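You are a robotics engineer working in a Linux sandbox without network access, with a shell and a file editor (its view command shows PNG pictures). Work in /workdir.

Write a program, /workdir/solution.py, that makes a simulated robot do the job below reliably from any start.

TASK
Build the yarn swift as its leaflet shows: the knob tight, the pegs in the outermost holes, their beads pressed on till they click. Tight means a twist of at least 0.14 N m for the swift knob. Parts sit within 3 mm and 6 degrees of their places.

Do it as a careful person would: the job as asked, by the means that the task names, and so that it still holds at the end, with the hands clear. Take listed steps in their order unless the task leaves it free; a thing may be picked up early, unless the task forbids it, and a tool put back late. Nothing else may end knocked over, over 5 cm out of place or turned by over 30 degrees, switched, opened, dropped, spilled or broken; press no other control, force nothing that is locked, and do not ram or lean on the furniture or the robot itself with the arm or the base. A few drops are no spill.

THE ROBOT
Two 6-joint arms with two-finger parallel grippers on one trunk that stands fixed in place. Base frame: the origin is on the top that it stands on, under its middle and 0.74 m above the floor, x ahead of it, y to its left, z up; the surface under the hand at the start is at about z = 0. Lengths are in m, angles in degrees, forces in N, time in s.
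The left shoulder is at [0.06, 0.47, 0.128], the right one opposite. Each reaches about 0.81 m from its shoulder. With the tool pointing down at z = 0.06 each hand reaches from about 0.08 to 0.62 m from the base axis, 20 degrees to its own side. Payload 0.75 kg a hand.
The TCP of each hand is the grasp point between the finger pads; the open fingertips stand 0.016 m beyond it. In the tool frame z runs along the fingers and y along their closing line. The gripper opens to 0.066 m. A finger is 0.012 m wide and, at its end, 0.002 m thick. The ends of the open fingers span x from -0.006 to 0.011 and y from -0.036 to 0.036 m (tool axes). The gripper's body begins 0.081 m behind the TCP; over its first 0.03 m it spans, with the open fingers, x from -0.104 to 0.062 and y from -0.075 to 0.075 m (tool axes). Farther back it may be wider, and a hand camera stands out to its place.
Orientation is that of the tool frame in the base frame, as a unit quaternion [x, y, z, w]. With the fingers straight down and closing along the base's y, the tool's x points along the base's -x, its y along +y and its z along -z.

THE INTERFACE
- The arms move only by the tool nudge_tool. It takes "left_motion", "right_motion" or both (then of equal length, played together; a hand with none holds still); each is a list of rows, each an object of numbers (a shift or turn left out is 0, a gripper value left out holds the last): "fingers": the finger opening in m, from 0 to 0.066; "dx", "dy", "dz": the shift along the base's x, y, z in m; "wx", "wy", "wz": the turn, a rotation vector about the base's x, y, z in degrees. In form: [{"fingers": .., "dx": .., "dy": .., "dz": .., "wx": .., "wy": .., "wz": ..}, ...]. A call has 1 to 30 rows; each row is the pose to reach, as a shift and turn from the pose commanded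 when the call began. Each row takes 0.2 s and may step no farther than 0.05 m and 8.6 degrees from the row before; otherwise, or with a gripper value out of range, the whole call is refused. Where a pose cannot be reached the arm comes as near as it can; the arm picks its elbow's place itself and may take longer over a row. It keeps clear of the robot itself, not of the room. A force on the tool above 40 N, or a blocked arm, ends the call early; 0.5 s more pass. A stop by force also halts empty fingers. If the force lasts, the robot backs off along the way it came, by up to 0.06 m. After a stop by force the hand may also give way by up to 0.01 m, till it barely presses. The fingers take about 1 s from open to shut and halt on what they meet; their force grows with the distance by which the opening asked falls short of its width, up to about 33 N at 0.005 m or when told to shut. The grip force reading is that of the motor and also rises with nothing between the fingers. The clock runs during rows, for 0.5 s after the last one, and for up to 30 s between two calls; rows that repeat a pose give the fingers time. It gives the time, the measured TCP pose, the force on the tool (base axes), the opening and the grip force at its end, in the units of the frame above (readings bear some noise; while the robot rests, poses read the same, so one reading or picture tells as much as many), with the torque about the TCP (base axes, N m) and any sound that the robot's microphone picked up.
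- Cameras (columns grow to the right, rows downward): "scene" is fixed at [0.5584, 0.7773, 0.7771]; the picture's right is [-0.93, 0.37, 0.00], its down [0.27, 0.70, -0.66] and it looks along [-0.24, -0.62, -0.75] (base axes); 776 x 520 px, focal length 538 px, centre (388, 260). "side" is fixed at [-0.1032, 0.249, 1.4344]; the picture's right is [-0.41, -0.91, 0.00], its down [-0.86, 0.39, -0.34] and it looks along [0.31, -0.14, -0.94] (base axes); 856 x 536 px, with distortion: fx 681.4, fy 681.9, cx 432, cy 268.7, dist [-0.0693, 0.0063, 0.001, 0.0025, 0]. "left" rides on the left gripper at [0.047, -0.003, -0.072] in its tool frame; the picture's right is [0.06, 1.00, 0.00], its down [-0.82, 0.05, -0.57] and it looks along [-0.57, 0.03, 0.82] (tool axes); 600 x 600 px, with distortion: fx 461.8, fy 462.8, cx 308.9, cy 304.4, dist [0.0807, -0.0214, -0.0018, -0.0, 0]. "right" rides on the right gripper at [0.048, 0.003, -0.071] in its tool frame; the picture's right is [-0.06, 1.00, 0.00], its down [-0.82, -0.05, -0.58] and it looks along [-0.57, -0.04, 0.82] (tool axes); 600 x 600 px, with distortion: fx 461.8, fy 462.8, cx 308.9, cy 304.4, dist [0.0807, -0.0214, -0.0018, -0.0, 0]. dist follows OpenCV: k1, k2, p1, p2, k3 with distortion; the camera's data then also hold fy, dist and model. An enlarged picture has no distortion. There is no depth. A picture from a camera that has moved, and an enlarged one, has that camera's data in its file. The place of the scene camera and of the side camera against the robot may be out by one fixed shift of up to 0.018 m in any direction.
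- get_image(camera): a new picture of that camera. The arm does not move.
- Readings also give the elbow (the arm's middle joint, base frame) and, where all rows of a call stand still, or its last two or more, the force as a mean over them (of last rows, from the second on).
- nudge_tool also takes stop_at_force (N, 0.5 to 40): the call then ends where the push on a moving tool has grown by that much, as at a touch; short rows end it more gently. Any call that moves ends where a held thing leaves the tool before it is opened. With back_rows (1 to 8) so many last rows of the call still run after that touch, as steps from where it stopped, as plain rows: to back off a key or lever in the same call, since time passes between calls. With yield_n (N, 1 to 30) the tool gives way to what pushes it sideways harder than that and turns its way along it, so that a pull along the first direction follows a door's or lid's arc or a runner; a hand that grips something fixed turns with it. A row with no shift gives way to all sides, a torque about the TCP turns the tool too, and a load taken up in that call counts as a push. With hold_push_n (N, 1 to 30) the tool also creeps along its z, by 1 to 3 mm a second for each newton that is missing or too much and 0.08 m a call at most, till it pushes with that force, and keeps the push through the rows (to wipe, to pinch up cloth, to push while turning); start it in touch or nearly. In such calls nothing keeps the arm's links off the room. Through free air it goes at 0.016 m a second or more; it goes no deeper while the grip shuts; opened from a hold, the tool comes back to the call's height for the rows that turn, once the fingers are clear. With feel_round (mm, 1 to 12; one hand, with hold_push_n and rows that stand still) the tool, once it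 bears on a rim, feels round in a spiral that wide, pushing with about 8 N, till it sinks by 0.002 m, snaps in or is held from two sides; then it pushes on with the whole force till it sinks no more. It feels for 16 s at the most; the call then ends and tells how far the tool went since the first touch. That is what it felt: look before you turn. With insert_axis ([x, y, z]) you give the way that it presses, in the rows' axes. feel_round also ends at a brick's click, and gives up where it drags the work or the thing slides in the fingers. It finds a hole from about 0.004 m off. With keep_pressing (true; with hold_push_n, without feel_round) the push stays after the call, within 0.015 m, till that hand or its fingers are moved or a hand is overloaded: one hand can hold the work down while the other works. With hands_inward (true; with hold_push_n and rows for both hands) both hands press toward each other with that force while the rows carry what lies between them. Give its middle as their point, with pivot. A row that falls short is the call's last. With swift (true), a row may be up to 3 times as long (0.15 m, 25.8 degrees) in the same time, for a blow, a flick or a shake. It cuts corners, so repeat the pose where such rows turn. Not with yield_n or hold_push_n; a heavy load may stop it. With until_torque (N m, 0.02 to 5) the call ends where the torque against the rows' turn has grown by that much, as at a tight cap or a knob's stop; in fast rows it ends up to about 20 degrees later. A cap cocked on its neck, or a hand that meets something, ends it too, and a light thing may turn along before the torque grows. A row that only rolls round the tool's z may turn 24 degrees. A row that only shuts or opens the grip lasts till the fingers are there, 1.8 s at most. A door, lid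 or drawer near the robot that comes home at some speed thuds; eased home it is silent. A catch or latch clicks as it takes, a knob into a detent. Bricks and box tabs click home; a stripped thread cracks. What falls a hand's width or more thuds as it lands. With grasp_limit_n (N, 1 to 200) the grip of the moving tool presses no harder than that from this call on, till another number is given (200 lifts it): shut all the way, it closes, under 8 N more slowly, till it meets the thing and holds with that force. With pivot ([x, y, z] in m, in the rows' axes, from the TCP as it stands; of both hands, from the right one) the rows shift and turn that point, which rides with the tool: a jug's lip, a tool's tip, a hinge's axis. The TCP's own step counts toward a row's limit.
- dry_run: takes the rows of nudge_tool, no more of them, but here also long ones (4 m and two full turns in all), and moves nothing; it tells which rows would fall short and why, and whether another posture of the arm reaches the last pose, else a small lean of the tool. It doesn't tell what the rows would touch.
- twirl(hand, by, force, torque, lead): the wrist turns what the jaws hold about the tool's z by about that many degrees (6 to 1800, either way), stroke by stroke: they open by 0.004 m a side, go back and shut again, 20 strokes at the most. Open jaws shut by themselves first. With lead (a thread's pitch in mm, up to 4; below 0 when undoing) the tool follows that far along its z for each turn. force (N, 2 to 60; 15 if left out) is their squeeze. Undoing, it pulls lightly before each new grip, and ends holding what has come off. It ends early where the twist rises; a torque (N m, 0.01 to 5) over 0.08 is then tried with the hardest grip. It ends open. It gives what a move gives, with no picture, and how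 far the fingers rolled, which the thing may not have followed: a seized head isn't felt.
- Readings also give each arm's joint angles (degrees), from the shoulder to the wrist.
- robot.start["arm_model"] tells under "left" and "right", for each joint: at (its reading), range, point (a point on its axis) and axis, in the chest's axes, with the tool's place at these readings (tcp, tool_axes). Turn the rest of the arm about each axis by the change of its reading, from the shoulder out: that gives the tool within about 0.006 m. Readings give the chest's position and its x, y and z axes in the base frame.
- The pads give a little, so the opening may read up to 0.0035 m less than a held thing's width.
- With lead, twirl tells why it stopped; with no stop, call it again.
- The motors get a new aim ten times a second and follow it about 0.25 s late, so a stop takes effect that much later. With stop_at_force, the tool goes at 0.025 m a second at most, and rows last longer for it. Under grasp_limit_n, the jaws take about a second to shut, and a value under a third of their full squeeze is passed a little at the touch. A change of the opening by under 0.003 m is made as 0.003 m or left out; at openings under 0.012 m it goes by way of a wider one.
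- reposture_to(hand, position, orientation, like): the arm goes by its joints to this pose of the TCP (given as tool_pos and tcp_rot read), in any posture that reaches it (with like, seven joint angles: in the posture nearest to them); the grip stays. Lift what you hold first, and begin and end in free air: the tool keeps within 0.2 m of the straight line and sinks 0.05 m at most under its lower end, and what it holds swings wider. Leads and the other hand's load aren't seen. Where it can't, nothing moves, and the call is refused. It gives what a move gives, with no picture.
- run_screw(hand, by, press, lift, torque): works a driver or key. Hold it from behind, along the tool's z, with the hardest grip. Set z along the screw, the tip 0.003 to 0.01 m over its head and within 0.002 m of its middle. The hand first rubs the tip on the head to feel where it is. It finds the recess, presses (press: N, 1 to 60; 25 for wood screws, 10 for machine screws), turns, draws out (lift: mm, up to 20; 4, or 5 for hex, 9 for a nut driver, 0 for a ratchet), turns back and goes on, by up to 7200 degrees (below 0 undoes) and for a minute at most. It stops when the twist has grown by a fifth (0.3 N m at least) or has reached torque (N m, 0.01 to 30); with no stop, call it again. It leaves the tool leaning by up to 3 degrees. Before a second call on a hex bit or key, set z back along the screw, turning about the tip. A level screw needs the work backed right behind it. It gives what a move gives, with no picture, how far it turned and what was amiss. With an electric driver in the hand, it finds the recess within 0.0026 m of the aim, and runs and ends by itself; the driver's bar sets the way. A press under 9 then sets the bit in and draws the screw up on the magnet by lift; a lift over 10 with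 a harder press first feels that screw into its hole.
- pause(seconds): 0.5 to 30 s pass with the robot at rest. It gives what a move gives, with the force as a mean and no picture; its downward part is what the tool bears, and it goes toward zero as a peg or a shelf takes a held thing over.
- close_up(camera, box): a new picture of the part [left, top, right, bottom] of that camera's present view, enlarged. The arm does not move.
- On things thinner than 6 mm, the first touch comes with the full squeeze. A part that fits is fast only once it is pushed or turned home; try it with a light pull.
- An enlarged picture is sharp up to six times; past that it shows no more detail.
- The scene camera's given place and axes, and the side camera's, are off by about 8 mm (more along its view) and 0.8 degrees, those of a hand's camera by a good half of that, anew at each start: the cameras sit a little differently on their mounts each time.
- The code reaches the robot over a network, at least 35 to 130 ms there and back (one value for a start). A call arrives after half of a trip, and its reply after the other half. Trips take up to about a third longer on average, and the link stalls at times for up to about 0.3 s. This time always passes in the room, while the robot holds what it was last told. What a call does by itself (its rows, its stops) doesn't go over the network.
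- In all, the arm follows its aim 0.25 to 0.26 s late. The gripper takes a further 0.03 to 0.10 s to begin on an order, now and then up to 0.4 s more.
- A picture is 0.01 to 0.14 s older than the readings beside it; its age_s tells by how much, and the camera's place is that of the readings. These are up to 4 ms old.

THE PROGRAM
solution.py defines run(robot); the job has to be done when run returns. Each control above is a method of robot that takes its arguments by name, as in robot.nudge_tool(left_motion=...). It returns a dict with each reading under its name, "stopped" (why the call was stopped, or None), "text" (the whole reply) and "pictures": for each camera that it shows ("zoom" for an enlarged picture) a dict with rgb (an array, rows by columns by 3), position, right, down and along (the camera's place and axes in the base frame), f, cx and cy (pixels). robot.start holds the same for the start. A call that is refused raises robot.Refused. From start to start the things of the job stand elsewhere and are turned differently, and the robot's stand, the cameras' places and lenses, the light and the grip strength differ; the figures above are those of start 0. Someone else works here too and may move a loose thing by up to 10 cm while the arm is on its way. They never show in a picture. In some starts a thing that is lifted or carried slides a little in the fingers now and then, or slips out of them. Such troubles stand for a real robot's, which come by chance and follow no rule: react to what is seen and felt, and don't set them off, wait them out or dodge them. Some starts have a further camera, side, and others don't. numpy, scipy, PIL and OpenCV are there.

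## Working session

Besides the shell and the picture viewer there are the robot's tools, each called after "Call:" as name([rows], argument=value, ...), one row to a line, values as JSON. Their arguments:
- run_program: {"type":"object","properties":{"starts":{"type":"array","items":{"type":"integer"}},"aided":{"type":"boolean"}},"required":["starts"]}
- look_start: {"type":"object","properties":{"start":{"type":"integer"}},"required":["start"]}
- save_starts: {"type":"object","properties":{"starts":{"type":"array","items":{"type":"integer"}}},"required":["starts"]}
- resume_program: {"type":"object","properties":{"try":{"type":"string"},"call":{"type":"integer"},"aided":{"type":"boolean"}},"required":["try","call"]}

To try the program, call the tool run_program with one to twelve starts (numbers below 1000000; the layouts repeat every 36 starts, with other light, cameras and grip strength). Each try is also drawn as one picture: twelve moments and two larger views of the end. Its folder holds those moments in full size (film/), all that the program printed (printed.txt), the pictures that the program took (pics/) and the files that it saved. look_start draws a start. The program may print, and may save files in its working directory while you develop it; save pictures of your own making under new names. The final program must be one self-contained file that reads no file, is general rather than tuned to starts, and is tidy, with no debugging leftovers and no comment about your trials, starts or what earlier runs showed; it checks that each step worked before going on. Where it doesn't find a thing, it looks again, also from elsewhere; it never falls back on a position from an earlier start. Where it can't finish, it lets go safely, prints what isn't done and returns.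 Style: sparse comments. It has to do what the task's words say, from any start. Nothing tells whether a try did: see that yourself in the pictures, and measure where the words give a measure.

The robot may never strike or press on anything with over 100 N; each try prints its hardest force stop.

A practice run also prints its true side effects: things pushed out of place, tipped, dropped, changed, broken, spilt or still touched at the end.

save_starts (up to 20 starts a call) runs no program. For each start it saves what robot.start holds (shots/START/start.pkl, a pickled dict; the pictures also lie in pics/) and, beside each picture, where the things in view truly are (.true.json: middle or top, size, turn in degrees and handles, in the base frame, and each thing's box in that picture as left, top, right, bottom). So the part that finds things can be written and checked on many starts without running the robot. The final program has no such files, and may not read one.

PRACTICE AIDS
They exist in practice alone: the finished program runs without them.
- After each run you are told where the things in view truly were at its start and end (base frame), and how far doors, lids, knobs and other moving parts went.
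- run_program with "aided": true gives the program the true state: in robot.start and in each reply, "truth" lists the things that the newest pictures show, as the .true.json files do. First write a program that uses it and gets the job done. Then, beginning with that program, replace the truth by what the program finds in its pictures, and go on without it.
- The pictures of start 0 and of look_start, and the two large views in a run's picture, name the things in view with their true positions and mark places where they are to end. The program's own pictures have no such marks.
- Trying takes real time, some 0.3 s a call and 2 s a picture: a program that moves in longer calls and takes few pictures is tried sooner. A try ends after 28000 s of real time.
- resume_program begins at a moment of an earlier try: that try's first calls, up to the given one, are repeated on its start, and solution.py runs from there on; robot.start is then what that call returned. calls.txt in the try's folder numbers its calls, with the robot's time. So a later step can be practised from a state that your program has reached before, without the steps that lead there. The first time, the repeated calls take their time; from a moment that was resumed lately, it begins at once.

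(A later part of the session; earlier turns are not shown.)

Call:
run_program(starts=[105,106,107,108,110,111,112,113,114,115,116,117], aided=true)

```text
start 105: the program ran to its end; ended at 1069 s after 755 calls; force stops 0; side effects: none; picture: runs/057_start105/film.png
truly, at the start (base frame, m): swift foot middle [0.425, 0.075, 0.059], turned -86.0 degrees; turned column middle [0.206, 0.105, 0.025], turned -90.0 degrees; bearing ring middle [0.303, -0.159, 0.005], turned -107.0 degrees; brass collar middle [0.222, -0.071, 0.005], turned 83.0 degrees; teal swift arm middle [0.322, 0.222, 0.008], turned -3.0 degrees; orange swift arm middle [0.296, 0.341, 0.008], turned 170.0 degrees; swift peg middle [0.41, -0.125, 0.054], turned -90.0 degrees; swift peg middle [0.41, -0.175, 0.054], turned -90.0 degrees; swift peg middle [0.41, -0.225, 0.054], turned -90.0 degrees; swift peg middle [0.41, -0.275, 0.054], turned -90.0 degrees; swift knob middle [0.071, -0.099, 0.01], turned -127.0 degrees; peg bead middle [0.268, -0.054, 0.012], turned -19.0 degrees; peg bead middle [0.194, 0.006, 0.012], turned -84.0 degrees; peg bead middle [0.276, 0.047, 0.012], turned 27.0 degrees; peg bead middle [0.471, -0.184, 0.012], turned -103.0 degrees; peg holder middle [0.41, -0.2, 0.01], turned -90.0 degrees
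truly, at the end (base frame, m): swift foot middle [0.252, -0.004, 0.059], turned -43.0 degrees; turned column middle [0.252, -0.003, 0.047], turned -54.0 degrees; bearing ring middle [0.252, -0.004, 0.077], turned -95.0 degrees; brass collar middle [0.252, -0.003, 0.102], turned -47.0 degrees; teal swift arm middle [0.252, -0.003, 0.089], turned -180.0 degrees; orange swift arm middle [0.252, -0.003, 0.089], turned -90.0 degrees; swift peg middle [0.251, 0.147, 0.131], turned 14.0 degrees; swift peg middle [0.102, -0.004, 0.131], turned 135.0 degrees; swift peg middle [0.253, -0.153, 0.131], turned -135.0 degrees; swift peg middle [0.402, -0.002, 0.131], turned 13.0 degrees; swift knob middle [0.252, -0.004, 0.117], turned 81.0 degrees; peg bead middle [0.402, -0.002, 0.179], turned 59.0 degrees; peg bead middle [0.102, -0.004, 0.179], turned -19.0 degrees; peg bead middle [0.251, 0.147, 0.179], turned -25.0 degrees; peg bead middle [0.253, -0.153, 0.179], turned 147.0 degrees; yellow round brick middle [0.216, 0.553, 0.012], turned -86.0 degrees
MOVED {'peg holder': (2, 490)}
cpu 90 s, 755 calls, 15 mounted []

start 106: the program ran to its end; ended at 973 s after 696 calls; force stops 0; side effects: none; picture: runs/057_start106/film.png
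truly, at the start (base frame, m): swift foot middle [0.25, 0.039, 0.059], turned 1.0 degrees; turned column middle [0.072, -0.247, 0.025], turned 155.0 degrees; bearing ring middle [0.329, -0.365, 0.005], turned 2.0 degrees; brass collar middle [0.166, -0.367, 0.005], turned -66.0 degrees; teal swift arm middle [0.394, 0.454, 0.008], turned -170.0 degrees; orange swift arm middle [0.19, 0.246, 0.008], turned -173.0 degrees; swift peg middle [0.347, -0.096, 0.054], turned -68.0 degrees; swift peg middle [0.366, -0.142, 0.054], turned -68.0 degrees; swift peg middle [0.384, -0.188, 0.054], turned -68.0 degrees; swift peg middle [0.403, -0.235, 0.054], turned -68.0 degrees; swift knob middle [0.213, -0.098, 0.01], turned 55.0 degrees; peg bead middle [0.424, 0.039, 0.012], turned -4.0 degrees; peg bead middle [0.096, -0.118, 0.012], turned -28.0 degrees; peg bead middle [0.046, -0.181, 0.012], turned 77.0 degrees; peg bead middle [0.223, -0.186, 0.012], turned 134.0 degrees; white two-by-two brick middle [0.416, 0.555, 0.012], turned 87.0 degrees
truly, at the end (base frame, m): swift foot middle [0.244, 0.019, 0.059], turned 16.0 degrees; turned column middle [0.244, 0.019, 0.047], turned 137.0 degrees; bearing ring middle [0.244, 0.019, 0.077], turned -25.0 degrees; brass collar middle [0.244, 0.019, 0.102], turned 160.0 degrees; teal swift arm middle [0.244, 0.019, 0.089], turned 90.0 degrees; orange swift arm middle [0.244, 0.019, 0.089], turned 0.0 degrees; swift peg middle [0.094, 0.02, 0.131], turned 173.0 degrees; swift peg middle [0.244, -0.131, 0.131], turned -135.0 degrees; swift peg middle [0.394, 0.019, 0.131], turned -44.0 degrees; swift peg middle [0.245, 0.169, 0.131], turned 126.0 degrees; swift knob middle [0.244, 0.019, 0.117], turned 163.0 degrees;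 peg bead middle [0.394, 0.019, 0.179], turned -89.0 degrees; peg bead middle [0.245, 0.169, 0.179], turned 165.0 degrees; peg bead middle [0.244, -0.131, 0.179], turned 57.0 degrees; peg bead middle [0.094, 0.02, 0.179], turned 115.0 degrees; yellow round brick middle [0.216, 0.603, 0.012], turned -86.0 degrees
MOVED {'peg holder': (3, 390)}
cpu 83 s, 696 calls, 15 mounted []

start 107: the program ran to its end; ended at 1019 s after 682 calls; force stops 0; side effects: none; picture: runs/057_start107/film.png
truly, at the start (base frame, m): swift foot middle [0.291, 0.068, 0.059], turned 104.0 degrees; turned column middle [0.258, 0.227, 0.025], turned 73.0 degrees; bearing ring middle [0.322, -0.255, 0.005], turned -8.0 degrees; brass collar middle [0.253, -0.229, 0.005], turned 98.0 degrees; teal swift arm middle [0.432, 0.417, 0.008], turned -175.0 degrees; orange swift arm middle [0.43, 0.18, 0.008], turned 89.0 degrees; swift peg middle [0.419, -0.056, 0.054], turned -93.0 degrees; swift peg middle [0.416, -0.106, 0.054], turned -93.0 degrees; swift peg middle [0.413, -0.156, 0.054], turned -93.0 degrees; swift peg middle [0.41, -0.206, 0.054], turned -93.0 degrees; swift knob middle [0.127, -0.172, 0.01], turned -73.0 degrees; peg bead middle [0.121, -0.064, 0.012], turned 2.0 degrees; peg bead middle [0.418, -0.32, 0.012], turned 107.0 degrees; peg bead middle [0.334, -0.136, 0.012], turned -24.0 degrees; peg bead middle [0.485, -0.097, 0.012], turned 25.0 degrees; white two-by-two brick middle [0.416, 0.555, 0.012], turned 87.0 degrees
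truly, at the end (base frame, m): swift foot middle [0.234, 0.008, 0.059], turned 88.0 degrees; turned column middle [0.234, 0.008, 0.047], turned 53.0 degrees; bearing ring middle [0.234, 0.008, 0.077], turned -44.0 degrees; brass collar middle [0.234, 0.008, 0.102], turned -77.0 degrees; teal swift arm middle [0.234, 0.008, 0.089], turned -90.0 degrees; orange swift arm middle [0.234, 0.008, 0.089], turned 180.0 degrees; swift peg middle [0.233, 0.158, 0.131], turned 47.0 degrees; swift peg middle [0.084, 0.009, 0.131], turned 135.0 degrees; swift peg middle [0.235, -0.142, 0.131], turned -127.0 degrees; swift peg middle [0.384, 0.007, 0.131], turned -29.0 degrees; swift knob middle [0.234, 0.008, 0.117], turned 4.0 degrees; peg bead middle [0.384, 0.007, 0.179], turned -54.0 degrees; peg bead middle [0.084, 0.009, 0.179], turned 56.0 degrees; peg bead middle [0.233, 0.158, 0.179], turned -178.0 degrees; peg bead middle [0.235, -0.142, 0.179], turned -13.0 degrees; yellow round brick middle [0.216, 0.603, 0.012], turned -86.0 degrees
MOVED {'peg holder': (5, 345)}
cpu 86 s, 682 calls, 15 mounted []

start 108: the program ran to its end; ended at 996 s after 679 calls; force stops 0; side effects: none; picture: runs/057_start108/film.png
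truly, at the start (base frame, m): swift foot middle [0.279, 0.108, 0.059], turned -100.0 degrees; turned column middle [0.441, 0.106, 0.025], turned 169.0 degrees; bearing ring middle [0.083, -0.176, 0.005], turned 120.0 degrees; brass collar middle [0.462, -0.024, 0.005], turned -145.0 degrees; teal swift arm middle [0.406, 0.277, 0.008], turned -6.0 degrees; orange swift arm middle [0.36, 0.425, 0.008], turned 157.0 degrees; swift peg middle [0.39, -0.084, 0.054], turned -95.0 degrees; swift peg middle [0.385, -0.133, 0.054], turned -95.0 degrees; swift peg middle [0.381, -0.183, 0.054], turned -95.0 degrees; swift peg middle [0.377, -0.233, 0.054], turned -95.0 degrees; swift knob middle [0.155, -0.369, 0.01], turned -49.0 degrees; peg bead middle [0.496, -0.256, 0.012], turned -15.0 degrees; peg bead middle [0.196, -0.298, 0.012], turned -23.0 degrees; peg bead middle [0.181, -0.071, 0.012], turned -147.0 degrees; peg bead middle [0.128, -0.08, 0.012], turned 24.0 degrees; peg holder middle [0.383, -0.158, 0.01], turned -95.0 degrees
truly, at the end (base frame, m): swift foot middle [0.241, 0.01, 0.059], turned -159.0 degrees; turned column middle [0.241, 0.01, 0.047], turned 111.0 degrees; bearing ring middle [0.241, 0.011, 0.077], turned -58.0 degrees; brass collar middle [0.241, 0.011, 0.102], turned 10.0 degrees; teal swift arm middle [0.242, 0.01, 0.089], turned 90.0 degrees; orange swift arm middle [0.241, 0.011, 0.089], turned 179.0 degrees; swift peg middle [0.243, 0.161, 0.131], turned 15.0 degrees; swift peg middle [0.091, 0.012, 0.131], turned 135.0 degrees; swift peg middle [0.24, -0.14, 0.131], turned -137.0 degrees; swift peg middle [0.392, 0.009, 0.131], turned -11.0 degrees; swift knob middle [0.241, 0.01, 0.117], turned 61.0 degrees; peg bead middle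 [0.24, -0.14, 0.179], turned -36.0 degrees; peg bead middle [0.091, 0.012, 0.179], turned -106.0 degrees; peg bead middle [0.392, 0.009, 0.179], turned -54.0 degrees; peg bead middle [0.243, 0.161, 0.179], turned 164.0 degrees; yellow round brick middle [0.216, 0.603, 0.012], turned -86.0 degrees
cpu 80 s, 679 calls, 15 mounted []

start 110: the program ran to its end; ended at 1051 s after 702 calls; force stops 0; side effects: none; picture: runs/057_start110/film.png
truly, at the start (base frame, m): swift foot middle [0.196, 0.143, 0.059], turned 146.0 degrees; turned column middle [0.212, -0.288, 0.025], turned -173.0 degrees; bearing ring middle [0.353, 0.167, 0.005], turned -117.0 degrees; brass collar middle [0.189, -0.199, 0.005], turned -156.0 degrees; teal swift arm middle [0.454, 0.426, 0.008], turned -177.0 degrees; orange swift arm middle [0.357, 0.307, 0.008], turned -2.0 degrees; swift peg middle [0.323, -0.108, 0.054], turned -65.0 degrees; swift peg middle [0.344, -0.154, 0.054], turned -65.0 degrees; swift peg middle [0.365, -0.199, 0.054], turned -65.0 degrees; swift peg middle [0.386, -0.245, 0.054], turned -65.0 degrees; swift knob middle [0.075, -0.093, 0.01], turned 126.0 degrees; peg bead middle [0.351, 0.055, 0.012], turned 57.0 degrees; peg bead middle [0.096, -0.201, 0.012], turned 55.0 degrees; peg bead middle [0.484, -0.29, 0.012], turned -5.0 degrees; peg bead middle [0.235, -0.012, 0.012], turned -15.0 degrees; white two-by-two brick middle [0.366, 0.555, 0.012], turned 87.0 degrees
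truly, at the end (base frame, m): swift foot middle [0.22, 0.033, 0.059], turned 100.0 degrees; turned column middle [0.22, 0.033, 0.047], turned 157.0 degrees; bearing ring middle [0.22, 0.034, 0.077], turned 163.0 degrees; brass collar middle [0.22, 0.033, 0.102], turned -40.0 degrees; teal swift arm middle [0.22, 0.033, 0.089], turned -90.0 degrees; orange swift arm middle [0.22, 0.033, 0.089], turned 0.0 degrees; swift peg middle [0.07, 0.034, 0.131], turned 133.0 degrees; swift peg middle [0.219, -0.117, 0.131], turned -133.0 degrees; swift peg middle [0.371, 0.033, 0.131], turned 15.0 degrees; swift knob middle [0.22, 0.033, 0.117], turned -122.0 degrees; peg bead middle [0.07, 0.034, 0.179], turned 164.0 degrees; peg bead middle [0.221, 0.184, 0.179], turned -161.0 degrees; peg bead middle [0.219, -0.117, 0.179], turned 35.0 degrees; peg bead middle [0.371, 0.033, 0.179], turned 70.0 degrees; black two-by-two sloped brick middle [0.298, 0.591, 0.012], turned 89.0 degrees; white two-by-two brick middle [0.366, 0.555, 0.012], turned 87.0 degrees
cpu 85 s, 702 calls, 15 mounted ['318 the peg was not gripped tb=']

start 111: the program ran to its end; ended at 1001 s after 673 calls; force stops 0; side effects: none; picture: runs/057_start111/film.png
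truly, at the start (base frame, m): swift foot middle [0.406, 0.052, 0.059], turned -163.0 degrees; turned column middle [0.263, -0.01, 0.025], turned -38.0 degrees; bearing ring middle [0.48, -0.274, 0.005], turned 49.0 degrees; brass collar middle [0.388, -0.086, 0.005], turned 141.0 degrees; teal swift arm middle [0.368, 0.174, 0.008], turned -3.0 degrees; orange swift arm middle [0.271, 0.347, 0.008], turned 1.0 degrees; swift peg middle [0.41, -0.175, 0.054], turned -90.0 degrees; swift peg middle [0.41, -0.225, 0.054], turned -90.0 degrees; swift peg middle [0.41, -0.275, 0.054], turned -90.0 degrees; swift peg middle [0.41, -0.325, 0.054], turned -90.0 degrees; swift knob middle [0.318, -0.482, 0.01], turned 179.0 degrees; peg bead middle [0.29, -0.317, 0.012], turned -125.0 degrees; peg bead middle [0.391, -0.387, 0.012], turned -29.0 degrees; peg bead middle [0.296, -0.088, 0.012], turned -75.0 degrees; peg bead middle [0.276, -0.221, 0.012], turned 133.0 degrees; white two-by-two brick middle [0.416, 0.455, 0.012], turned 87.0 degrees
truly, at the end (base frame, m): swift foot middle [0.263, -0.005, 0.059], turned -152.0 degrees; turned column middle [0.263, -0.005, 0.047], turned -41.0 degrees; bearing ring middle [0.263, -0.004, 0.077], turned -173.0 degrees; brass collar middle [0.263, -0.005, 0.102], turned 33.0 degrees; teal swift arm middle [0.263, -0.005, 0.089], turned -180.0 degrees; orange swift arm middle [0.263, -0.005, 0.089], turned 90.0 degrees; swift peg middle [0.264, 0.145, 0.131], turned 53.0 degrees; swift peg middle [0.114, -0.005, 0.131], turned 136.0 degrees; swift peg middle [0.263, -0.155, 0.131], turned -134.0 degrees; swift peg middle [0.413, -0.004, 0.131], turned 21.0 degrees; swift knob middle [0.263, -0.005, 0.117], turned 26.0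 degrees; peg bead middle [0.114, -0.005, 0.179], turned 170.0 degrees; peg bead middle [0.263, -0.155, 0.179], turned -35.0 degrees; peg bead middle [0.264, 0.145, 0.179], turned 136.0 degrees; peg bead middle [0.413, -0.004, 0.179], turned -143.0 degrees; yellow round brick middle [0.216, 0.503, 0.012], turned -86.0 degrees
MOVED {'peg holder': (2, 425)}
cpu 81 s, 673 calls, 15 mounted []

start 112: the program ran to its end; ended at 929 s after 661 calls; force stops 0; side effects: none; picture: runs/057_start112/film.png
truly, at the start (base frame, m): swift foot middle [0.28, 0.065, 0.059], turned -57.0 degrees; turned column middle [0.415, 0.091, 0.025], turned 169.0 degrees; bearing ring middle [0.242, -0.077, 0.005], turned 45.0 degrees; brass collar middle [0.363, -0.319, 0.005], turned -57.0 degrees; teal swift arm middle [0.431, 0.447, 0.008], turned -13.0 degrees; orange swift arm middle [0.317, 0.29, 0.008], turned -5.0 degrees; swift peg middle [0.43, -0.088, 0.054], turned -90.0 degrees; swift peg middle [0.43, -0.138, 0.054], turned -90.0 degrees; swift peg middle [0.43, -0.188, 0.054], turned -90.0 degrees; swift peg middle [0.431, -0.238, 0.054], turned -90.0 degrees; swift knob middle [0.112, -0.246, 0.01], turned 151.0 degrees; peg bead middle [0.171, -0.115, 0.012], turned -12.0 degrees; peg bead middle [0.325, -0.198, 0.012], turned 122.0 degrees; peg bead middle [0.214, -0.161, 0.012], turned -14.0 degrees; peg bead middle [0.222, -0.31, 0.012], turned 40.0 degrees; white two-by-two brick middle [0.416, 0.555, 0.012], turned 87.0 degrees
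truly, at the end (base frame, m): swift foot middle [0.275, 0.007, 0.059], turned -82.0 degrees; turned column middle [0.275, 0.007, 0.047], turned 141.0 degrees; bearing ring middle [0.275, 0.007, 0.077], turned -24.0 degrees; brass collar middle [0.275, 0.007, 0.102], turned 150.0 degrees; teal swift arm middle [0.275, 0.007, 0.089], turned 180.0 degrees; orange swift arm middle [0.275, 0.007, 0.089], turned 90.0 degrees; swift peg middle [0.276, 0.157, 0.131], turned 45.0 degrees; swift peg middle [0.125, 0.009, 0.131], turned 134.0 degrees; swift peg middle [0.274, -0.143, 0.131], turned -123.0 degrees; swift peg middle [0.425, 0.007, 0.131], turned -3.0 degrees; swift knob middle [0.275, 0.007, 0.117], turned -69.0 degrees; peg bead middle [0.125, 0.009, 0.179], turned -142.0 degrees; peg bead middle [0.425, 0.007, 0.179], turned -97.0 degrees; peg bead middle [0.276, 0.157, 0.179], turned 158.0 degrees; peg bead middle [0.274, -0.143, 0.179], turned 65.0 degrees; black two-by-two sloped brick middle [0.348, 0.591, 0.012], turned 89.0 degrees
cpu 80 s, 661 calls, 15 mounted []

start 113: the program ran to its end; ended at 1044 s after 727 calls; force stops 0; side effects: none; picture: runs/057_start113/film.png
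truly, at the start (base frame, m): swift foot middle [0.345, 0.1, 0.059], turned -43.0 degrees; turned column middle [0.294, -0.071, 0.025], turned 42.0 degrees; bearing ring middle [0.156, -0.165, 0.005], turned 65.0 degrees; brass collar middle [0.342, -0.222, 0.005], turned 171.0 degrees; teal swift arm middle [0.35, 0.22, 0.008], turned 0.0 degrees; orange swift arm middle [0.286, 0.391, 0.008], turned -168.0 degrees; swift peg middle [0.406, -0.119, 0.054], turned -87.0 degrees; swift peg middle [0.409, -0.169, 0.054], turned -87.0 degrees; swift peg middle [0.411, -0.219, 0.054], turned -87.0 degrees; swift peg middle [0.414, -0.269, 0.054], turned -87.0 degrees; swift knob middle [0.176, -0.261, 0.01], turned 101.0 degrees; peg bead middle [0.183, 0.058, 0.012], turned 53.0 degrees; peg bead middle [0.337, -0.152, 0.012], turned -126.0 degrees; peg bead middle [0.387, -0.408, 0.012], turned -126.0 degrees; peg bead middle [0.358, -0.048, 0.012], turned 135.0 degrees; peg holder middle [0.41, -0.194, 0.01], turned -87.0 degrees
truly, at the end (base frame, m): swift foot middle [0.268, -0.005, 0.059], turned -53.0 degrees; turned column middle [0.268, -0.004, 0.047], turned 69.0 degrees; bearing ring middle [0.268, -0.004, 0.077], turned -22.0 degrees; brass collar middle [0.268, -0.004, 0.102], turned -13.0 degrees; teal swift arm middle [0.268, -0.004, 0.089], turned 179.0 degrees; orange swift arm middle [0.268, -0.004, 0.089], turned -91.0 degrees; swift peg middle [0.269, 0.146, 0.131], turned 46.0 degrees; swift peg middle [0.119, -0.003, 0.131], turned 164.0 degrees; swift peg middle [0.266, -0.154, 0.131], turned -139.0 degrees; swift peg middle [0.418, -0.006, 0.131], turned -9.0 degrees; swift knob middle [0.268, -0.005, 0.117], turned -117.0 degrees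; peg bead middle [0.119, -0.003, 0.179], turned -150.0 degrees; peg bead middle [0.269, 0.146, 0.179], turned 57.0 degrees; peg bead middle [0.266, -0.154, 0.179], turned -52.0 degrees; peg bead middle [0.418, -0.006, 0.179], turned 108.0 degrees; yellow round brick middle [0.216, 0.553, 0.012], turned -86.0 degrees
MOVED {'peg holder': (4, 373)}
cpu 87 s, 727 calls, 15 mounted []

start 114: the program ran to its end; ended at 1081 s after 741 calls; force stops 0; side effects: none; picture: runs/057_start114/film.png
truly, at the start (base frame, m): swift foot middle [0.295, -0.03, 0.059], turned -90.0 degrees; turned column middle [0.449, 0.081, 0.025], turned -58.0 degrees; bearing ring middle [0.284, -0.153, 0.005], turned 0.0 degrees; brass collar middle [0.165, 0.026, 0.005], turned -119.0 degrees; teal swift arm middle [0.423, 0.181, 0.008], turned -6.0 degrees; orange swift arm middle [0.298, 0.318, 0.008], turned -175.0 degrees; swift peg middle [0.351, -0.222, 0.054], turned -104.0 degrees; swift peg middle [0.338, -0.27, 0.054], turned -104.0 degrees; swift peg middle [0.326, -0.319, 0.054], turned -104.0 degrees; swift peg middle [0.314, -0.367, 0.054], turned -104.0 degrees; swift knob middle [0.395, -0.046, 0.01], turned 71.0 degrees; peg bead middle [0.234, 0.087, 0.012], turned 54.0 degrees; peg bead middle [0.483, -0.025, 0.012], turned -145.0 degrees; peg bead middle [0.102, -0.223, 0.012], turned 126.0 degrees; peg bead middle [0.398, -0.468, 0.012], turned -161.0 degrees; peg holder middle [0.332, -0.294, 0.01], turned -104.0 degrees
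truly, at the end (base frame, m): swift foot middle [0.286, 0.001, 0.059], turned -94.0 degrees; turned column middle [0.286, 0.002, 0.047], turned -73.0 degrees; bearing ring middle [0.286, 0.002, 0.077], turned -131.0 degrees; brass collar middle [0.286, 0.002, 0.102], turned 9.0 degrees; teal swift arm middle [0.286, 0.002, 0.089], turned 90.0 degrees; orange swift arm middle [0.286, 0.002, 0.089], turned 180.0 degrees; swift peg middle [0.287, 0.152, 0.131], turned 46.0 degrees; swift peg middle [0.136, 0.003, 0.131], turned 135.0 degrees; swift peg middle [0.285, -0.148, 0.131], turned 135.0 degrees; swift peg middle [0.437, 0.001, 0.13], turned 13.0 degrees; swift knob middle [0.286, 0.001, 0.117], turned -101.0 degrees; peg bead middle [0.136, 0.003, 0.179], turned -170.0 degrees; peg bead middle [0.287, 0.152, 0.179], turned 27.0 degrees; peg bead middle [0.437, 0.001, 0.179], turned -165.0 degrees; peg bead middle [0.285, -0.148, 0.179], turned -106.0 degrees; yellow round brick middle [0.216, 0.503, 0.012], turned -86.0 degrees
MOVED {'peg holder': (3, 447)}
cpu 86 s, 741 calls, 15 mounted []

start 115: the program ran to its end; ended at 1287 s after 922 calls; force stops 0; side effects: none; picture: runs/057_start115/film.png
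truly, at the start (base frame, m): swift foot middle [0.325, -0.061, 0.059], turned -99.0 degrees; turned column middle [0.028, -0.139, 0.025], turned -72.0 degrees; bearing ring middle [0.187, -0.101, 0.005], turned 23.0 degrees; brass collar middle [0.173, -0.307, 0.005], turned -67.0 degrees; teal swift arm middle [0.335, 0.186, 0.008], turned -4.0 degrees; orange swift arm middle [0.402, 0.255, 0.008], turned -5.0 degrees; swift peg middle [0.429, -0.191, 0.054], turned -104.0 degrees; swift peg middle [0.417, -0.24, 0.054], turned -104.0 degrees; swift peg middle [0.405, -0.288, 0.054], turned -104.0 degrees; swift peg middle [0.393, -0.337, 0.054], turned -104.0 degrees; swift knob middle [0.323, -0.204, 0.01], turned 0.0 degrees; peg bead middle [0.289, 0.112, 0.012], turned -45.0 degrees; peg bead middle [0.37, 0.123, 0.012], turned -163.0 degrees; peg bead middle [0.224, -0.422, 0.012], turned 111.0 degrees; peg bead middle [0.275, -0.436, 0.012], turned -75.0 degrees; white two-by-two brick middle [0.416, 0.455, 0.012], turned 87.0 degrees
truly, at the end (base frame, m): swift foot middle [0.281, -0.005, 0.059], turned -98.0 degrees; turned column middle [0.28, -0.005, 0.047], turned -85.0 degrees; bearing ring middle [0.28, -0.005, 0.077], turned -45.0 degrees; brass collar middle [0.28, -0.005, 0.102], turned -48.0 degrees; teal swift arm middle [0.281, -0.005, 0.089], turned 0.0 degrees; orange swift arm middle [0.281, -0.005, 0.089], turned -90.0 degrees; swift peg middle [0.431, -0.005, 0.131], turned -45.0 degrees; swift peg middle [0.281, 0.145, 0.131], turned 45.0 degrees; swift peg middle [0.131, -0.005, 0.131], turned 147.0 degrees; swift peg middle [0.281, -0.155, 0.131], turned -76.0 degrees; swift knob middle [0.281, -0.005, 0.117], turned 144.0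 degrees; peg bead middle [0.281, 0.145, 0.179], turned -54.0 degrees; peg bead middle [0.431, -0.005, 0.179], turned 142.0 degrees; peg bead middle [0.131, -0.005, 0.179], turned 72.0 degrees; peg bead middle [0.281, -0.155, 0.179], turned -35.0 degrees; yellow round brick middle [0.216, 0.503, 0.012], turned -86.0 degrees
MOVED {'peg holder': (4, 512)}
cpu 95 s, 922 calls, 15 mounted ['243 the orange arm would not go on tb=', '332 the orange arm would not go on tb=', '689 the bead would not go on tb=']

start 116: the program ran to its end; ended at 1556 s after 1081 calls; force stops 0; side effects: none; picture: runs/057_start116/film.png
truly, at the start (base frame, m): swift foot middle [0.327, -0.065, 0.059], turned -89.0 degrees; turned column middle [0.449, 0.004, 0.025], turned 143.0 degrees; bearing ring middle [0.231, -0.374, 0.005], turned -33.0 degrees; brass collar middle [0.282, -0.275, 0.005], turned -171.0 degrees; teal swift arm middle [0.245, 0.124, 0.008], turned -173.0 degrees; orange swift arm middle [0.238, 0.332, 0.008], turned -166.0 degrees; swift peg middle [0.386, -0.182, 0.054], turned -74.0 degrees; swift peg middle [0.4, -0.23, 0.054], turned -74.0 degrees; swift peg middle [0.413, -0.278, 0.054], turned -74.0 degrees; swift peg middle [0.427, -0.326, 0.054], turned -74.0 degrees; swift knob middle [0.31, -0.377, 0.01], turned -12.0 degrees; peg bead middle [0.373, 0.038, 0.012], turned 123.0 degrees; peg bead middle [0.084, -0.136, 0.012], turned -149.0 degrees; peg bead middle [0.189, 0.055, 0.012], turned -92.0 degrees; peg bead middle [0.206, -0.22, 0.012], turned 45.0 degrees; white two-by-two brick middle [0.416, 0.455, 0.012], turned 87.0 degrees
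truly, at the end (base frame, m): swift foot middle [0.279, -0.006, 0.059], turned -76.0 degrees; turned column middle [0.279, -0.006, 0.047], turned 118.0 degrees; bearing ring middle [0.279, -0.006, 0.077], turned -42.0 degrees; brass collar middle [0.279, -0.006, 0.102], turned -162.0 degrees; teal swift arm middle [0.279, -0.006, 0.089], turned 179.0 degrees; orange swift arm middle [0.279, -0.006, 0.089], turned 89.0 degrees; swift peg middle [0.277, -0.156, 0.131], turned -136.0 degrees; swift peg middle [0.429, -0.008, 0.131], turned -46.0 degrees; swift peg middle [0.281, 0.144, 0.131], turned 54.0 degrees; swift peg middle [0.129, -0.004, 0.131], turned -143.0 degrees; swift knob middle [0.279, -0.006, 0.117], turned -145.0 degrees; peg bead middle [0.429, -0.008, 0.179], turned 5.0 degrees; peg bead middle [0.277, -0.156, 0.179], turned -125.0 degrees; peg bead middle [0.281, 0.144, 0.179], turned -73.0 degrees; peg bead middle [0.129, -0.004, 0.179], turned -97.0 degrees; yellow round brick middle [0.216, 0.503, 0.012], turned -86.0 degrees
MOVED {'peg holder': (5, 355)}
cpu 127 s, 1081 calls, 15 mounted ['551 the bead would not go on tb=', '636 the bead would not go on tb=', '732 the bead would not go on tb=', '825 the bead would not go on tb=', '869 the bead would not go on tb=']

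start 117: the program ran to its end; ended at 1071 s after 724 calls; force stops 0; side effects: none; picture: runs/057_start117/film.png
truly, at the start (base frame, m): swift foot middle [0.299, 0.041, 0.059], turned -90.0 degrees; turned column middle [0.056, -0.277, 0.025], turned -41.0 degrees; bearing ring middle [0.105, -0.027, 0.005], turned -81.0 degrees; brass collar middle [0.493, -0.245, 0.005], turned 102.0 degrees; teal swift arm middle [0.275, 0.26, 0.008], turned 167.0 degrees; orange swift arm middle [0.359, 0.433, 0.008], turned 160.0 degrees; swift peg middle [0.376, -0.071, 0.054], turned -82.0 degrees; swift peg middle [0.383, -0.121, 0.054], turned -82.0 degrees; swift peg middle [0.391, -0.17, 0.054], turned -82.0 degrees; swift peg middle [0.398, -0.22, 0.054], turned -82.0 degrees; swift knob middle [0.35, -0.355, 0.01], turned -2.0 degrees; peg bead middle [0.274, -0.231, 0.012], turned 23.0 degrees; peg bead middle [0.298, 0.161, 0.012], turned 135.0 degrees; peg bead middle [0.164, 0.045, 0.012], turned -4.0 degrees; peg bead middle [0.373, 0.151, 0.012], turned 31.0 degrees; peg holder middle [0.387, -0.145, 0.01], turned -82.0 degrees
truly, at the end (base frame, m): swift foot middle [0.209, 0.025, 0.059], turned -70.0 degrees; turned column middle [0.209, 0.025, 0.047], turned -37.0 degrees; bearing ring middle [0.209, 0.025, 0.077], turned -140.0 degrees; brass collar middle [0.209, 0.025, 0.102], turned -162.0 degrees; teal swift arm middle [0.209, 0.025, 0.089], turned 90.0 degrees; orange swift arm middle [0.209, 0.025, 0.089], turned 0.0 degrees; swift peg middle [0.209, -0.125, 0.131], turned -92.0 degrees; swift peg middle [0.359, 0.024, 0.13], turned -43.0 degrees; swift peg middle [0.21, 0.175, 0.131], turned 45.0 degrees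; swift peg middle [0.059, 0.026, 0.131], turned -164.0 degrees; swift knob middle [0.209, 0.025, 0.117], turned -166.0 degrees; peg bead middle [0.059, 0.026, 0.179], turned -71.0 degrees; peg bead middle [0.209, -0.125, 0.179], turned 2.0 degrees; peg bead middle [0.359, 0.024, 0.179], turned 18.0 degrees; peg bead middle [0.21, 0.175, 0.179], turned 21.0 degrees; yellow round brick middle [0.216, 0.603, 0.012], turned -86.0 degrees
cpu 88 s, 724 calls, 15 mounted ['646 the bead would not go on tb=']
```

```bash
cd /workdir && awk '$1>=485 && $1<=640' runs/057_start116/trace.txt | grep -v -E " peck | track " | cut -c1-200 | head -70
```

```text
497 751s lifted l g27.4 F[1.2,-1.7,-0.9] short=[0.0,0.0,1.2] tipped=-0.03
500 754s load bead [284.0,-152.7,197.9] err[4.2,2.9,0.9] tilt2/2.3 r g24.8 F[-4.6,-7.3,-4.2] off[2.5,0.7,18.3] met=0.81 moved=[-1.1,0.3,0.2]
502 757s aim bead [284.0,-152.7,197.9] r g24.8 F[0.8,-0.3,-0.9] miss=[0.2,-0.0,5.5] X=[283.1,-155.3,170.3]
506 761s in bead [284.0,-152.7,197.9] r g24.5 F[-2.3,-3.1,0.8] miss=[-0.3,-1.4,-5.8] x=[-5.7,-8.2]
507 761s load bead [282.8,-157.0,164.5] err[4.2,3.0,0.5] tilt2/1.7 r g24.5 F[-2.3,-3.1,0.8] off[1.4,1.0,18.5] met=0.86 moved=[0.2,-0.1,0.1]
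507 761s down bead [282.8,-157.0,164.5] miss=[-1.8,0.3,2.2]
511 765s seated bead [282.9,-156.1,163.6] err[3.9,3.5,0.5] tilt2/1.9 met=1.00 d=[-0.2,-0.5,1.5]
515 770s press bead [283.3,-155.6,162.0] r g7.6 F[-4.4,-5.7,4.7] miss=[0.1,1.4,1.3] heard= Fh=[-1.5, 2.1, 6.1]
516 771s press bead [283.3,-155.6,162.0] r g7.6 F[-3.5,-5.0,10.6] miss=[2.6,1.8,-4.0] heard= Fh=[-1.8, 3.6, 7.9]
517 ['run', 'push', 'press', 'click'] snap 
517 772s press bead [283.3,-155.6,162.0] r g7.6 F[-3.4,-6.6,16.8] miss=[4.7,2.9,-7.4] heard=snap Fh=[-2.9, 4.0, 8.8]
521 776s seated bead [282.6,-155.8,162.7] err[4.7,3.7,0.7] tilt2/2.2 met=1.00 d=[0.4,-0.1,1.5]
528 791s confirm bead [88.3,-134.3,0.0] err[4.3,1.7,0.0] tilt0/0.0 score=0.92 both=[0.9]
530 794s over bead [88.3,-134.3,0.0] r g48.2 F[0.2,-3.1,2.0] cost0.3 pitch0 miss=[0.4,-0.6,-0.2]
532 795s load bead [87.8,-134.0,0.5] err[3.8,2.0,0.5] tilt0/0.0 r g24.1 F[-0.4,-6.0,1.3] off[2.2,0.7,18.8] met=0.79 moved=[0.3,0.4,-0.5]
535 800s load bead [252.5,-435.1,283.9] err[5.3,3.8,0.9] tilt1/0.7 r g24.1 F[-0.3,1.1,-4.5] off[2.5,1.1,18.3] met=0.86 moved=[0.3,-0.0,-0.6]
548 820s lifted l g27.4 F[1.1,-0.8,-1.5] short=[0.0,0.0,1.4] tipped=-0.06
551 823s load bead [287.9,-151.7,203.9] err[3.4,3.1,0.9] tilt23/2.7 r g21.2 F[-4.7,-8.1,-3.3] off[2.8,1.1,17.8] met=0.68 moved=[-1.0,-0.4,-8.3]
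551 823s FAILED the bead would not go on tb=
562 836s load bead [254.8,-435.7,289.7] err[5.8,4.2,0.7] tilt21/0.2 r g21.2 F[-0.7,-0.5,1.3] off[1.8,0.7,9.5] met=0.72 moved=[1.3,0.0,-0.1]
564 838s load bead [252.8,-435.5,290.0] err[5.8,3.5,1.0] tilt21/0.3 r g21.2 F[0.7,-1.3,-2.5] off[3.1,0.7,9.4] met=0.67 moved=[-0.3,-0.2,0.0]
568 849s load bead [271.8,11.5,294.5] err[2.8,3.3,0.6] tilt70/69.6 r g21.2 F[-3.2,-6.4,-1.0] off[2.8,0.6,9.5] met=0.76 moved=[-0.8,-0.2,0.7]
569 849s bore bead [271.8,11.5,294.5] score=0.27 way=[-0.3,0.9,-0.3]
569 849s load bead [268.7,11.5,295.7] err[2.8,3.3,0.6] tilt70/75.9 r g21.2 F[-3.2,-6.4,-1.0] off[0.8,3.4,9.6] unsure=False lean=16.25
584 874s lifted l g27.4 F[1.5,-1.9,-0.2] short=[0.0,0.0,3.3] tipped=-0.23
587 879s load bead [278.2,-146.6,201.0] err[4.3,2.6,0.0] tilt7/1.0 r g21.2 F[0.9,-1.0,2.2] off[0.8,3.4,9.6] met=0.75 moved=[-0.8,-0.4,-1.0]
591 884s aim bead [278.2,-146.6,201.0] r g21.2 F[1.4,3.4,1.1] miss=[-0.4,0.0,2.8] X=[282.6,-152.6,174.6]
594 887s out bead [278.2,-146.6,201.0] r g21.2 F[-3.8,-5.0,3.9] miss=[-0.7,-0.7,-1.5] x=[6.2,-7.8]
596 889s load bead [277.9,-148.5,202.4] err[4.0,2.5,0.4] tilt7/0.3 r g21.2 F[0.6,-1.0,-5.1] off[-0.0,3.0,8.7] met=0.72 moved=[0.2,-0.3,-0.1]
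600 894s aim bead [277.9,-148.5,202.4] r g21.2 F[1.0,2.8,0.5] miss=[-0.5,-0.2,5.8] X=[283.0,-154.7,172.3]
603 897s out bead [277.9,-148.5,202.4] r g21.2 F[-3.4,-6.4,2.5] miss=[-0.6,-0.6,-0.5] x=[6.2,-7.8]
605 899s load bead [277.3,-149.9,200.3] err[4.3,2.9,0.3] tilt6/1.0 r g21.2 F[1.2,0.4,-5.5] off[0.2,2.7,8.5] met=0.72 moved=[0.2,-0.2,-0.1]
610 905s aim bead [277.3,-149.9,200.3] r g21.2 F[-1.1,-3.1,-2.3] miss=[-0.7,-1.6,2.8] X=[281.7,-154.2,170.7]
612 907s out bead [277.3,-149.9,200.3] r g21.2 F[-2.5,-1.7,4.0] miss=[-0.0,0.2,0.8] x=[6.2,-7.8]
614 908s load bead [278.0,-149.3,199.4] err[4.0,2.4,0.4] tilt5/1.4 r g21.2 F[1.4,-1.0,-4.4] off[0.4,2.5,8.5] met=0.74 moved=[-0.2,0.2,-0.2]
619 915s aim bead [278.0,-149.3,199.4] r g21.2 F[1.5,2.1,0.4] miss=[0.2,-0.4,4.1] X=[282.7,-155.4,170.3]
622 918s out bead [278.0,-149.3,199.4] r g21.2 F[-3.3,-5.7,2.2] miss=[0.2,-0.2,0.7] x=[6.1,-7.9]
624 920s load bead [278.3,-149.6,197.2] err[4.3,3.1,0.2] tilt5/1.7 r g21.2 F[1.2,-0.2,-4.8] off[0.2,2.7,8.3] met=0.73 moved=[0.0,0.2,0.3]
626 922s aim bead [278.3,-149.6,197.2] r g21.2 F[-1.2,-2.4,1.1] miss=[-0.3,-0.1,3.9] X=[282.8,-156.1,169.6]
629 926s out bead [278.3,-149.6,197.2] r g21.2 F[-3.4,-5.8,3.4] miss=[-0.1,-0.3,0.9] x=[6.1,-7.9]
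631 927s load bead [277.1,-151.5,197.1] err[4.1,3.1,0.1] tilt5/1.9 r g21.2 F[0.3,0.0,-4.9] off[0.2,2.9,8.6] met=0.72 moved=[0.2,0.0,-0.3]
632 929s aim bead [277.1,-151.5,197.1] r g21.2 F[-0.6,1.8,3.6] miss=[-0.4,-0.1,4.6] X=[282.5,-155.2,169.8]
635 932s out bead [277.1,-151.5,197.1] r g21.2 F[-2.8,-4.2,3.6] miss=[0.2,-0.1,1.5] x=[6.1,-7.9]
636 934s FAILED the bead would not go on tb=
```

```bash
cd /workdir && awk '$1>=170 && $1<=245' runs/057_start115/trace.txt | cut -c1-190 | head -50
```

```text
171 246s confirm orange arm [390.3,248.9,0.0] err[-60.7,7.9,0.0] tilt0/0.0 score=0.33 both=[0.3]
173 248s confirm orange arm [390.2,248.8,0.0] err[-60.8,7.8,0.0] tilt0/0.0 score=0.34 both=[0.3]
175 250s over orange arm [390.2,248.8,0.0] l g49.7 F[-0.3,-0.3,3.3] cost0.6 pitch0 miss=[-0.0,-0.9,1.0]
177 251s load orange arm [390.0,248.0,-0.2] err[-61.0,7.0,-0.2] tilt0/0.3 l g27.4 F[0.0,-0.2,4.8] off[1.8,1.0,22.6] met=0.71 moved=[0.1,-0.8,0.2]
180 258s load orange arm [275.6,1.9,135.3] err[20.6,50.1,5.2] tilt6/5.8 l g27.4 F[7.6,-15.0,2.7] off[1.9,0.2,22.8] met=0.76 moved=[-5.3,0.1,1.6]
180 258s track foot [277.4,4.8,0.0] err[-2.6,0.8,0.0] tilt0/0.0 yaw154.6 tilt0.1 (-25,0) met=0.92 drift=[0.2,0.5,0.0]
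186 265s aim orange arm [275.6,1.9,135.3] l g27.4 F[3.9,-9.0,4.2] miss=[-0.8,-0.6,7.4] X=[277.4,4.8,109.7]
194 278s out orange arm [275.6,1.9,135.3] l g27.4 F[-1.1,0.1,12.7] miss=[0.1,-1.8,7.3] x=[4.3,9.0]
196 279s load orange arm [277.0,8.4,129.6] err[22.0,53.3,0.6] tilt1/0.9 l g27.4 F[-1.2,0.2,-6.0] off[-2.7,-0.0,24.4] met=0.75 moved=[3.2,0.1,-1.1]
196 279s track foot [277.2,5.4,0.0] err[-2.8,1.4,0.0] tilt0/0.0 yaw154.6 tilt0.4 (-25,0) met=0.97 drift=[0.2,0.3,0.0]
202 286s aim orange arm [277.0,8.4,129.6] l g27.4 F[-4.0,5.7,-2.2] miss=[0.2,-0.1,8.2] X=[277.2,5.4,109.7]
210 298s out orange arm [277.0,8.4,129.6] l g27.4 F[-0.9,4.2,12.4] miss=[0.7,-1.4,8.0] x=[4.3,9.0]
212 300s load orange arm [278.7,5.0,129.5] err[21.5,50.9,0.5] tilt2/2.0 l g27.4 F[0.9,-0.6,-5.3] off[0.5,0.1,23.3] met=0.75 moved=[-2.2,0.5,0.3]
212 300s track foot [277.5,4.8,0.0] err[-2.5,0.8,0.0] tilt0/0.0 yaw154.6 tilt0.3 (-25,0) met=0.97 drift=[0.1,0.3,0.0]
218 306s aim orange arm [278.7,5.0,129.5] l g27.4 F[-3.4,6.0,-2.4] miss=[0.2,1.0,8.1] X=[277.5,4.8,109.7]
226 319s out orange arm [278.7,5.0,129.5] l g27.4 F[3.8,-5.8,17.9] miss=[1.4,-1.5,7.6] x=[4.3,9.0]
228 320s load orange arm [279.1,5.9,129.2] err[21.7,52.0,0.2] tilt1/2.5 l g27.4 F[2.0,-1.2,-5.6] off[-1.6,0.9,23.7] met=0.76 moved=[1.0,0.1,0.3]
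228 320s track foot [277.3,4.7,0.0] err[-2.7,0.7,0.0] tilt0/0.0 yaw154.6 tilt0.3 (-25,0) met=0.96 drift=[0.2,0.5,0.0]
234 327s aim orange arm [279.1,5.9,129.2] l g27.4 F[-4.6,10.8,-3.6] miss=[1.2,0.2,7.7] X=[277.3,4.7,109.7]
242 340s out orange arm [279.1,5.9,129.2] l g27.4 F[4.1,-4.4,14.0] miss=[1.5,-1.1,7.3] x=[4.2,9.0]
243 341s FAILED the orange arm would not go on tb=
```

```bash
cd /workdir && awk '$1>=637 && $1<=935' runs/057_start116/trace.txt | grep -v -E " peck | track | aim |lifted" | sed 's/F\[[^]]*\]//; s/bead \[[^]]*\]//' | cut -c1-130 | head -70; cd dev; python3 rs.py s450 057:115 171 173 177 180; cp ../view/m.png ../view/a.png; python3 rs.py s450 raw 057:116 535 551 569 587
```

```text
647 947s load  err[5.1,3.6,1.3] tilt19/16.0 r g21.2  off[0.4,2.9,8.3] met=0.77 moved=[1.1,0.7,0.1]
649 950s peg peg [283.2,-152.8,84.9] err[4.3,2.8,-1.6] tilt0/0.6 met=0.73 lean=0.74 off=[0.3,-0.2,-0.1]
651 953s peg peg [431.2,-1.2,85.5] err[2.5,4.4,-1.0] tilt0/0.7 met=0.81 lean=1.61 off=[-0.2,0.2,-0.6]
653 956s peg peg [280.3,147.1,85.1] err[2.2,3.1,-1.4] tilt0/0.1 met=0.81 lean=0.18 off=[0.1,-0.3,0.2]
655 960s peg peg [131.4,-4.4,85.6] err[2.3,1.4,0.1] tilt0/1.0 met=0.86 lean=0.56 off=[-0.3,-0.7,0.6]
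657 962s load  err[5.7,3.5,0.3] tilt19/16.2 r g21.2  off[1.5,3.7,8.5] met=0.73 moved=[-0.0,0.0,-0.2]
661 974s load  err[2.5,3.7,0.4] tilt71/76.1 r g21.2  off[1.4,3.7,8.3] met=0.77 moved=[-0.3,-0.1,1.2]
662 974s bore  score=0.24 way=[-0.3,0.9,-0.3]
662 974s load  err[2.5,3.7,0.4] tilt71/74.5 r g21.2  off[1.4,3.4,9.5] unsure=False lean=14.90
680 1003s load  err[4.2,3.5,0.8] tilt9/3.1 r g21.2  off[1.4,3.4,9.5] met=0.66 moved=[-1.1,-0.9,-0.7]
688 1012s out  r g21.2  miss=[0.3,-0.7,0.0] x=[6.4,-7.7]
690 1014s load  err[4.8,3.1,0.5] tilt5/1.0 r g21.2  off[0.4,2.5,8.8] met=0.72 moved=[0.1,0.2,-0.6]
696 1022s out  r g21.2  miss=[-0.2,-0.2,1.0] x=[6.3,-7.7]
698 1023s load  err[4.2,3.2,0.8] tilt5/1.3 r g21.2  off[0.5,2.7,8.2] met=0.68 moved=[-0.2,-0.2,0.2]
703 1029s out  r g21.2  miss=[0.6,-0.1,0.5] x=[6.3,-7.8]
705 1031s load  err[4.2,2.5,0.3] tilt5/1.6 r g21.2  off[0.3,2.4,8.4] met=0.68 moved=[0.3,0.3,0.2]
713 1040s out  r g21.2  miss=[-0.4,-0.2,0.7] x=[6.3,-7.8]
715 1042s load  err[4.8,3.4,0.4] tilt5/1.3 r g21.2  off[0.6,2.8,8.5] met=0.71 moved=[-0.1,0.0,-0.1]
722 1050s out  r g21.2  miss=[-0.2,-0.7,0.9] x=[6.2,-7.8]
724 1052s load  err[4.7,3.5,0.6] tilt5/1.5 r g21.2  off[0.5,2.8,8.5] met=0.71 moved=[-0.2,-0.3,-0.2]
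731 1060s out  r g21.2  miss=[0.2,-0.1,0.4] x=[6.2,-7.8]
732 1061s FAILED the bead would not go on tb=
743 1075s load  err[5.2,4.5,1.2] tilt19/14.9 r g21.2  off[0.3,2.6,8.3] met=0.77 moved=[1.2,1.2,0.2]
745 1078s peg peg [283.6,-153.2,85.0] err[4.8,2.4,-1.5] tilt0/0.6 met=0.71 lean=0.95 off=[-0.0,-0.4,0.1]
747 1080s peg peg [431.4,-1.8,86.4] err[3.2,4.4,-0.1] tilt0/0.2 met=0.82 lean=0.56 off=[0.1,-0.5,-0.2]
749 1084s peg peg [280.3,146.9,84.9] err[2.2,2.9,-1.6] tilt0/0.1 met=0.80 lean=0.38 off=[0.0,-0.4,0.1]
751 1087s peg peg [131.4,-4.7,85.0] err[3.3,1.8,-0.5] tilt0/0.7 met=0.87 lean=0.75 off=[-0.3,-0.4,0.7]
753 1089s load  err[5.1,3.6,0.8] tilt19/15.0 r g21.2  off[1.5,3.8,8.5] met=0.74 moved=[0.8,-0.1,-0.1]
757 1101s load  err[2.7,3.1,0.5] tilt71/74.5 r g21.2  off[2.3,3.6,8.4] met=0.73 moved=[-1.4,-0.4,1.0]
758 1101s bore  score=0.33 way=[-0.3,0.9,-0.2]
758 1101s load  err[2.7,3.1,0.5] tilt71/75.1 r g21.2  off[0.8,3.3,9.4] unsure=False lean=14.97
776 1131s load  err[4.6,3.0,0.9] tilt10/3.0 r g21.2  off[0.8,3.3,9.4] met=0.72 moved=[-0.2,-0.7,-0.8]
782 1138s out  r g21.2  miss=[-0.1,-0.7,-1.2] x=[6.3,-7.7]
784 1140s load  err[4.0,3.3,0.1] tilt6/0.9 r g21.2  off[0.6,2.6,8.6] met=0.69 moved=[-0.2,-0.1,-0.2]
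792 1149s out  r g21.2  miss=[0.1,-0.6,-0.6] x=[6.3,-7.7]
794 1151s load  err[4.1,2.8,0.5] tilt6/0.9 r g21.2  off[0.4,2.5,8.3] met=0.68 moved=[0.1,0.3,0.3]
801 1159s out  r g21.2  miss=[0.2,0.3,0.6] x=[6.3,-7.8]
803 1160s load  err[4.7,3.0,0.7] tilt5/1.9 r g21.2  off[0.5,2.7,8.6] met=0.69 moved=[-0.0,-0.0,-0.4]
811 1170s out  r g21.2  miss=[-0.3,-0.1,0.4] x=[6.3,-7.8]
813 1171s load  err[4.6,3.1,0.4] tilt5/1.4 r g21.2  off[0.5,2.7,8.2] met=0.66 moved=[0.0,-0.2,0.1]
817 1176s out  r g21.2  miss=[0.5,0.1,1.3] x=[6.3,-7.8]
819 1178s load  err[4.8,2.4,0.3] tilt5/1.5 r g21.2  off[0.5,2.5,8.3] met=0.73 moved=[0.3,0.1,-0.1]
824 1184s out  r g21.2  miss=[0.1,-0.2,1.2] x=[6.2,-7.8]
825 1186s FAILED the bead would not go on tb=
836 1200s load  err[5.7,3.8,0.6] tilt18/14.8 r g21.2  off[0.8,2.6,8.3] met=0.75 moved=[1.3,1.2,0.2]
838 1202s peg peg [282.2,-153.2,85.3] err[4.3,2.6,-1.2] tilt0/0.3 met=0.81 lean=0.90 off=[0.5,-0.4,0.0]
840 1205s peg peg [431.7,-1.9,86.1] err[2.6,4.1,-0.4] tilt0/0.1 met=0.82 lean=1.66 off=[0.1,-0.3,-0.3]
842 1209s peg peg [281.7,147.4,85.2] err[1.7,3.4,-1.3] tilt0/0.0 met=0.84 lean=0.31 off=[0.1,-0.3,0.0]
844 1212s peg peg [131.7,-3.2,85.8] err[2.7,2.6,0.3] tilt0/0.9 met=0.87 lean=0.71 off=[-0.3,-0.8,0.5]
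846 1214s load  err[5.0,4.1,0.9] tilt19/15.0 r g21.2  off[2.1,3.8,8.5] met=0.73 moved=[-0.1,-0.1,-0.2]
850 1226s load  err[2.7,3.7,0.2] tilt71/75.2 r g21.2  off[2.0,3.7,8.2] met=0.76 moved=[-0.8,-0.3,1.1]
851 1226s bore  score=0.25 way=[-0.3,0.9,-0.3]
851 1226s load  err[2.7,3.7,0.2] tilt71/73.6 r g21.2  off[1.5,3.4,9.3] unsure=False lean=14.41
869 1256s load  err[4.1,2.8,0.9] tilt6/2.7 r g20.5  off[1.5,3.4,9.3] met=0.82 moved=[-0.6,-0.7,-3.0]
869 1256s FAILED the bead would not go on tb=
880 1270s load  err[6.0,4.0,0.7] tilt6/14.3 r g20.5  off[0.8,2.7,6.3] met=0.76 moved=[1.3,1.0,-1.2]
882 1273s peg peg [283.4,-152.7,85.4] err[4.5,2.9,-1.1] tilt0/0.5 met=0.77 lean=0.97 off=[0.5,-0.2,-0.1]
884 1276s peg peg [431.2,-0.8,86.2] err[3.1,4.2,-0.3] tilt0/0.1 met=0.78 lean=1.82 off=[0.1,-0.3,-0.3]
886 1279s peg peg [279.5,147.4,85.1] err[1.6,3.3,-1.4] tilt0/0.2 met=0.81 lean=0.32 off=[0.0,-0.1,0.1]
888 1282s peg peg [131.3,-4.7,86.0] err[3.2,2.1,0.5] tilt0/1.0 met=0.92 lean=0.66 off=[-0.2,-0.8,0.5]
890 1285s load  err[5.3,3.9,1.3] tilt6/14.6 r g20.5  off[2.1,3.7,5.1] met=0.76 moved=[0.5,-0.0,0.2]
894 1296s load  err[2.1,2.7,-0.0] tilt71/73.3 r g20.5  off[2.6,3.7,5.3] met=0.80 moved=[-1.3,0.2,0.9]
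895 1296s bore  score=0.42 way=[-0.1,1.0,-0.2]
895 1296s load  err[2.1,2.7,-0.0] tilt71/77.8 r g20.5  off[0.2,1.7,6.4] unsure=False lean=9.26
899 1310s load  err[4.2,2.4,0.5] tilt7/0.0 r g20.5  off[0.2,1.7,6.4] met=0.82 moved=[0.4,0.2,-0.7]
900 1311s put  r g20.5  tilt=0 cost=0.27 miss=[1.0,-0.8,1.3] pitch=9.26
903 1313s confirm  err[4.3,2.5,0.0] tilt0/0.0 score=1.00 both=[1.0]
906 1320s confirm  err[0.6,2.6,0.0] tilt0/0.0 score=1.00 both=[1.0]
908 1323s over  l g47.9  cost0.2 pitch0 miss=[0.1,0.9,0.2]
910 1324s load  err[1.2,3.3,0.0] tilt0/0.0 l g24.8  off[0.7,0.2,17.6] met=0.79 moved=[-0.2,-0.5,-0.0]
```

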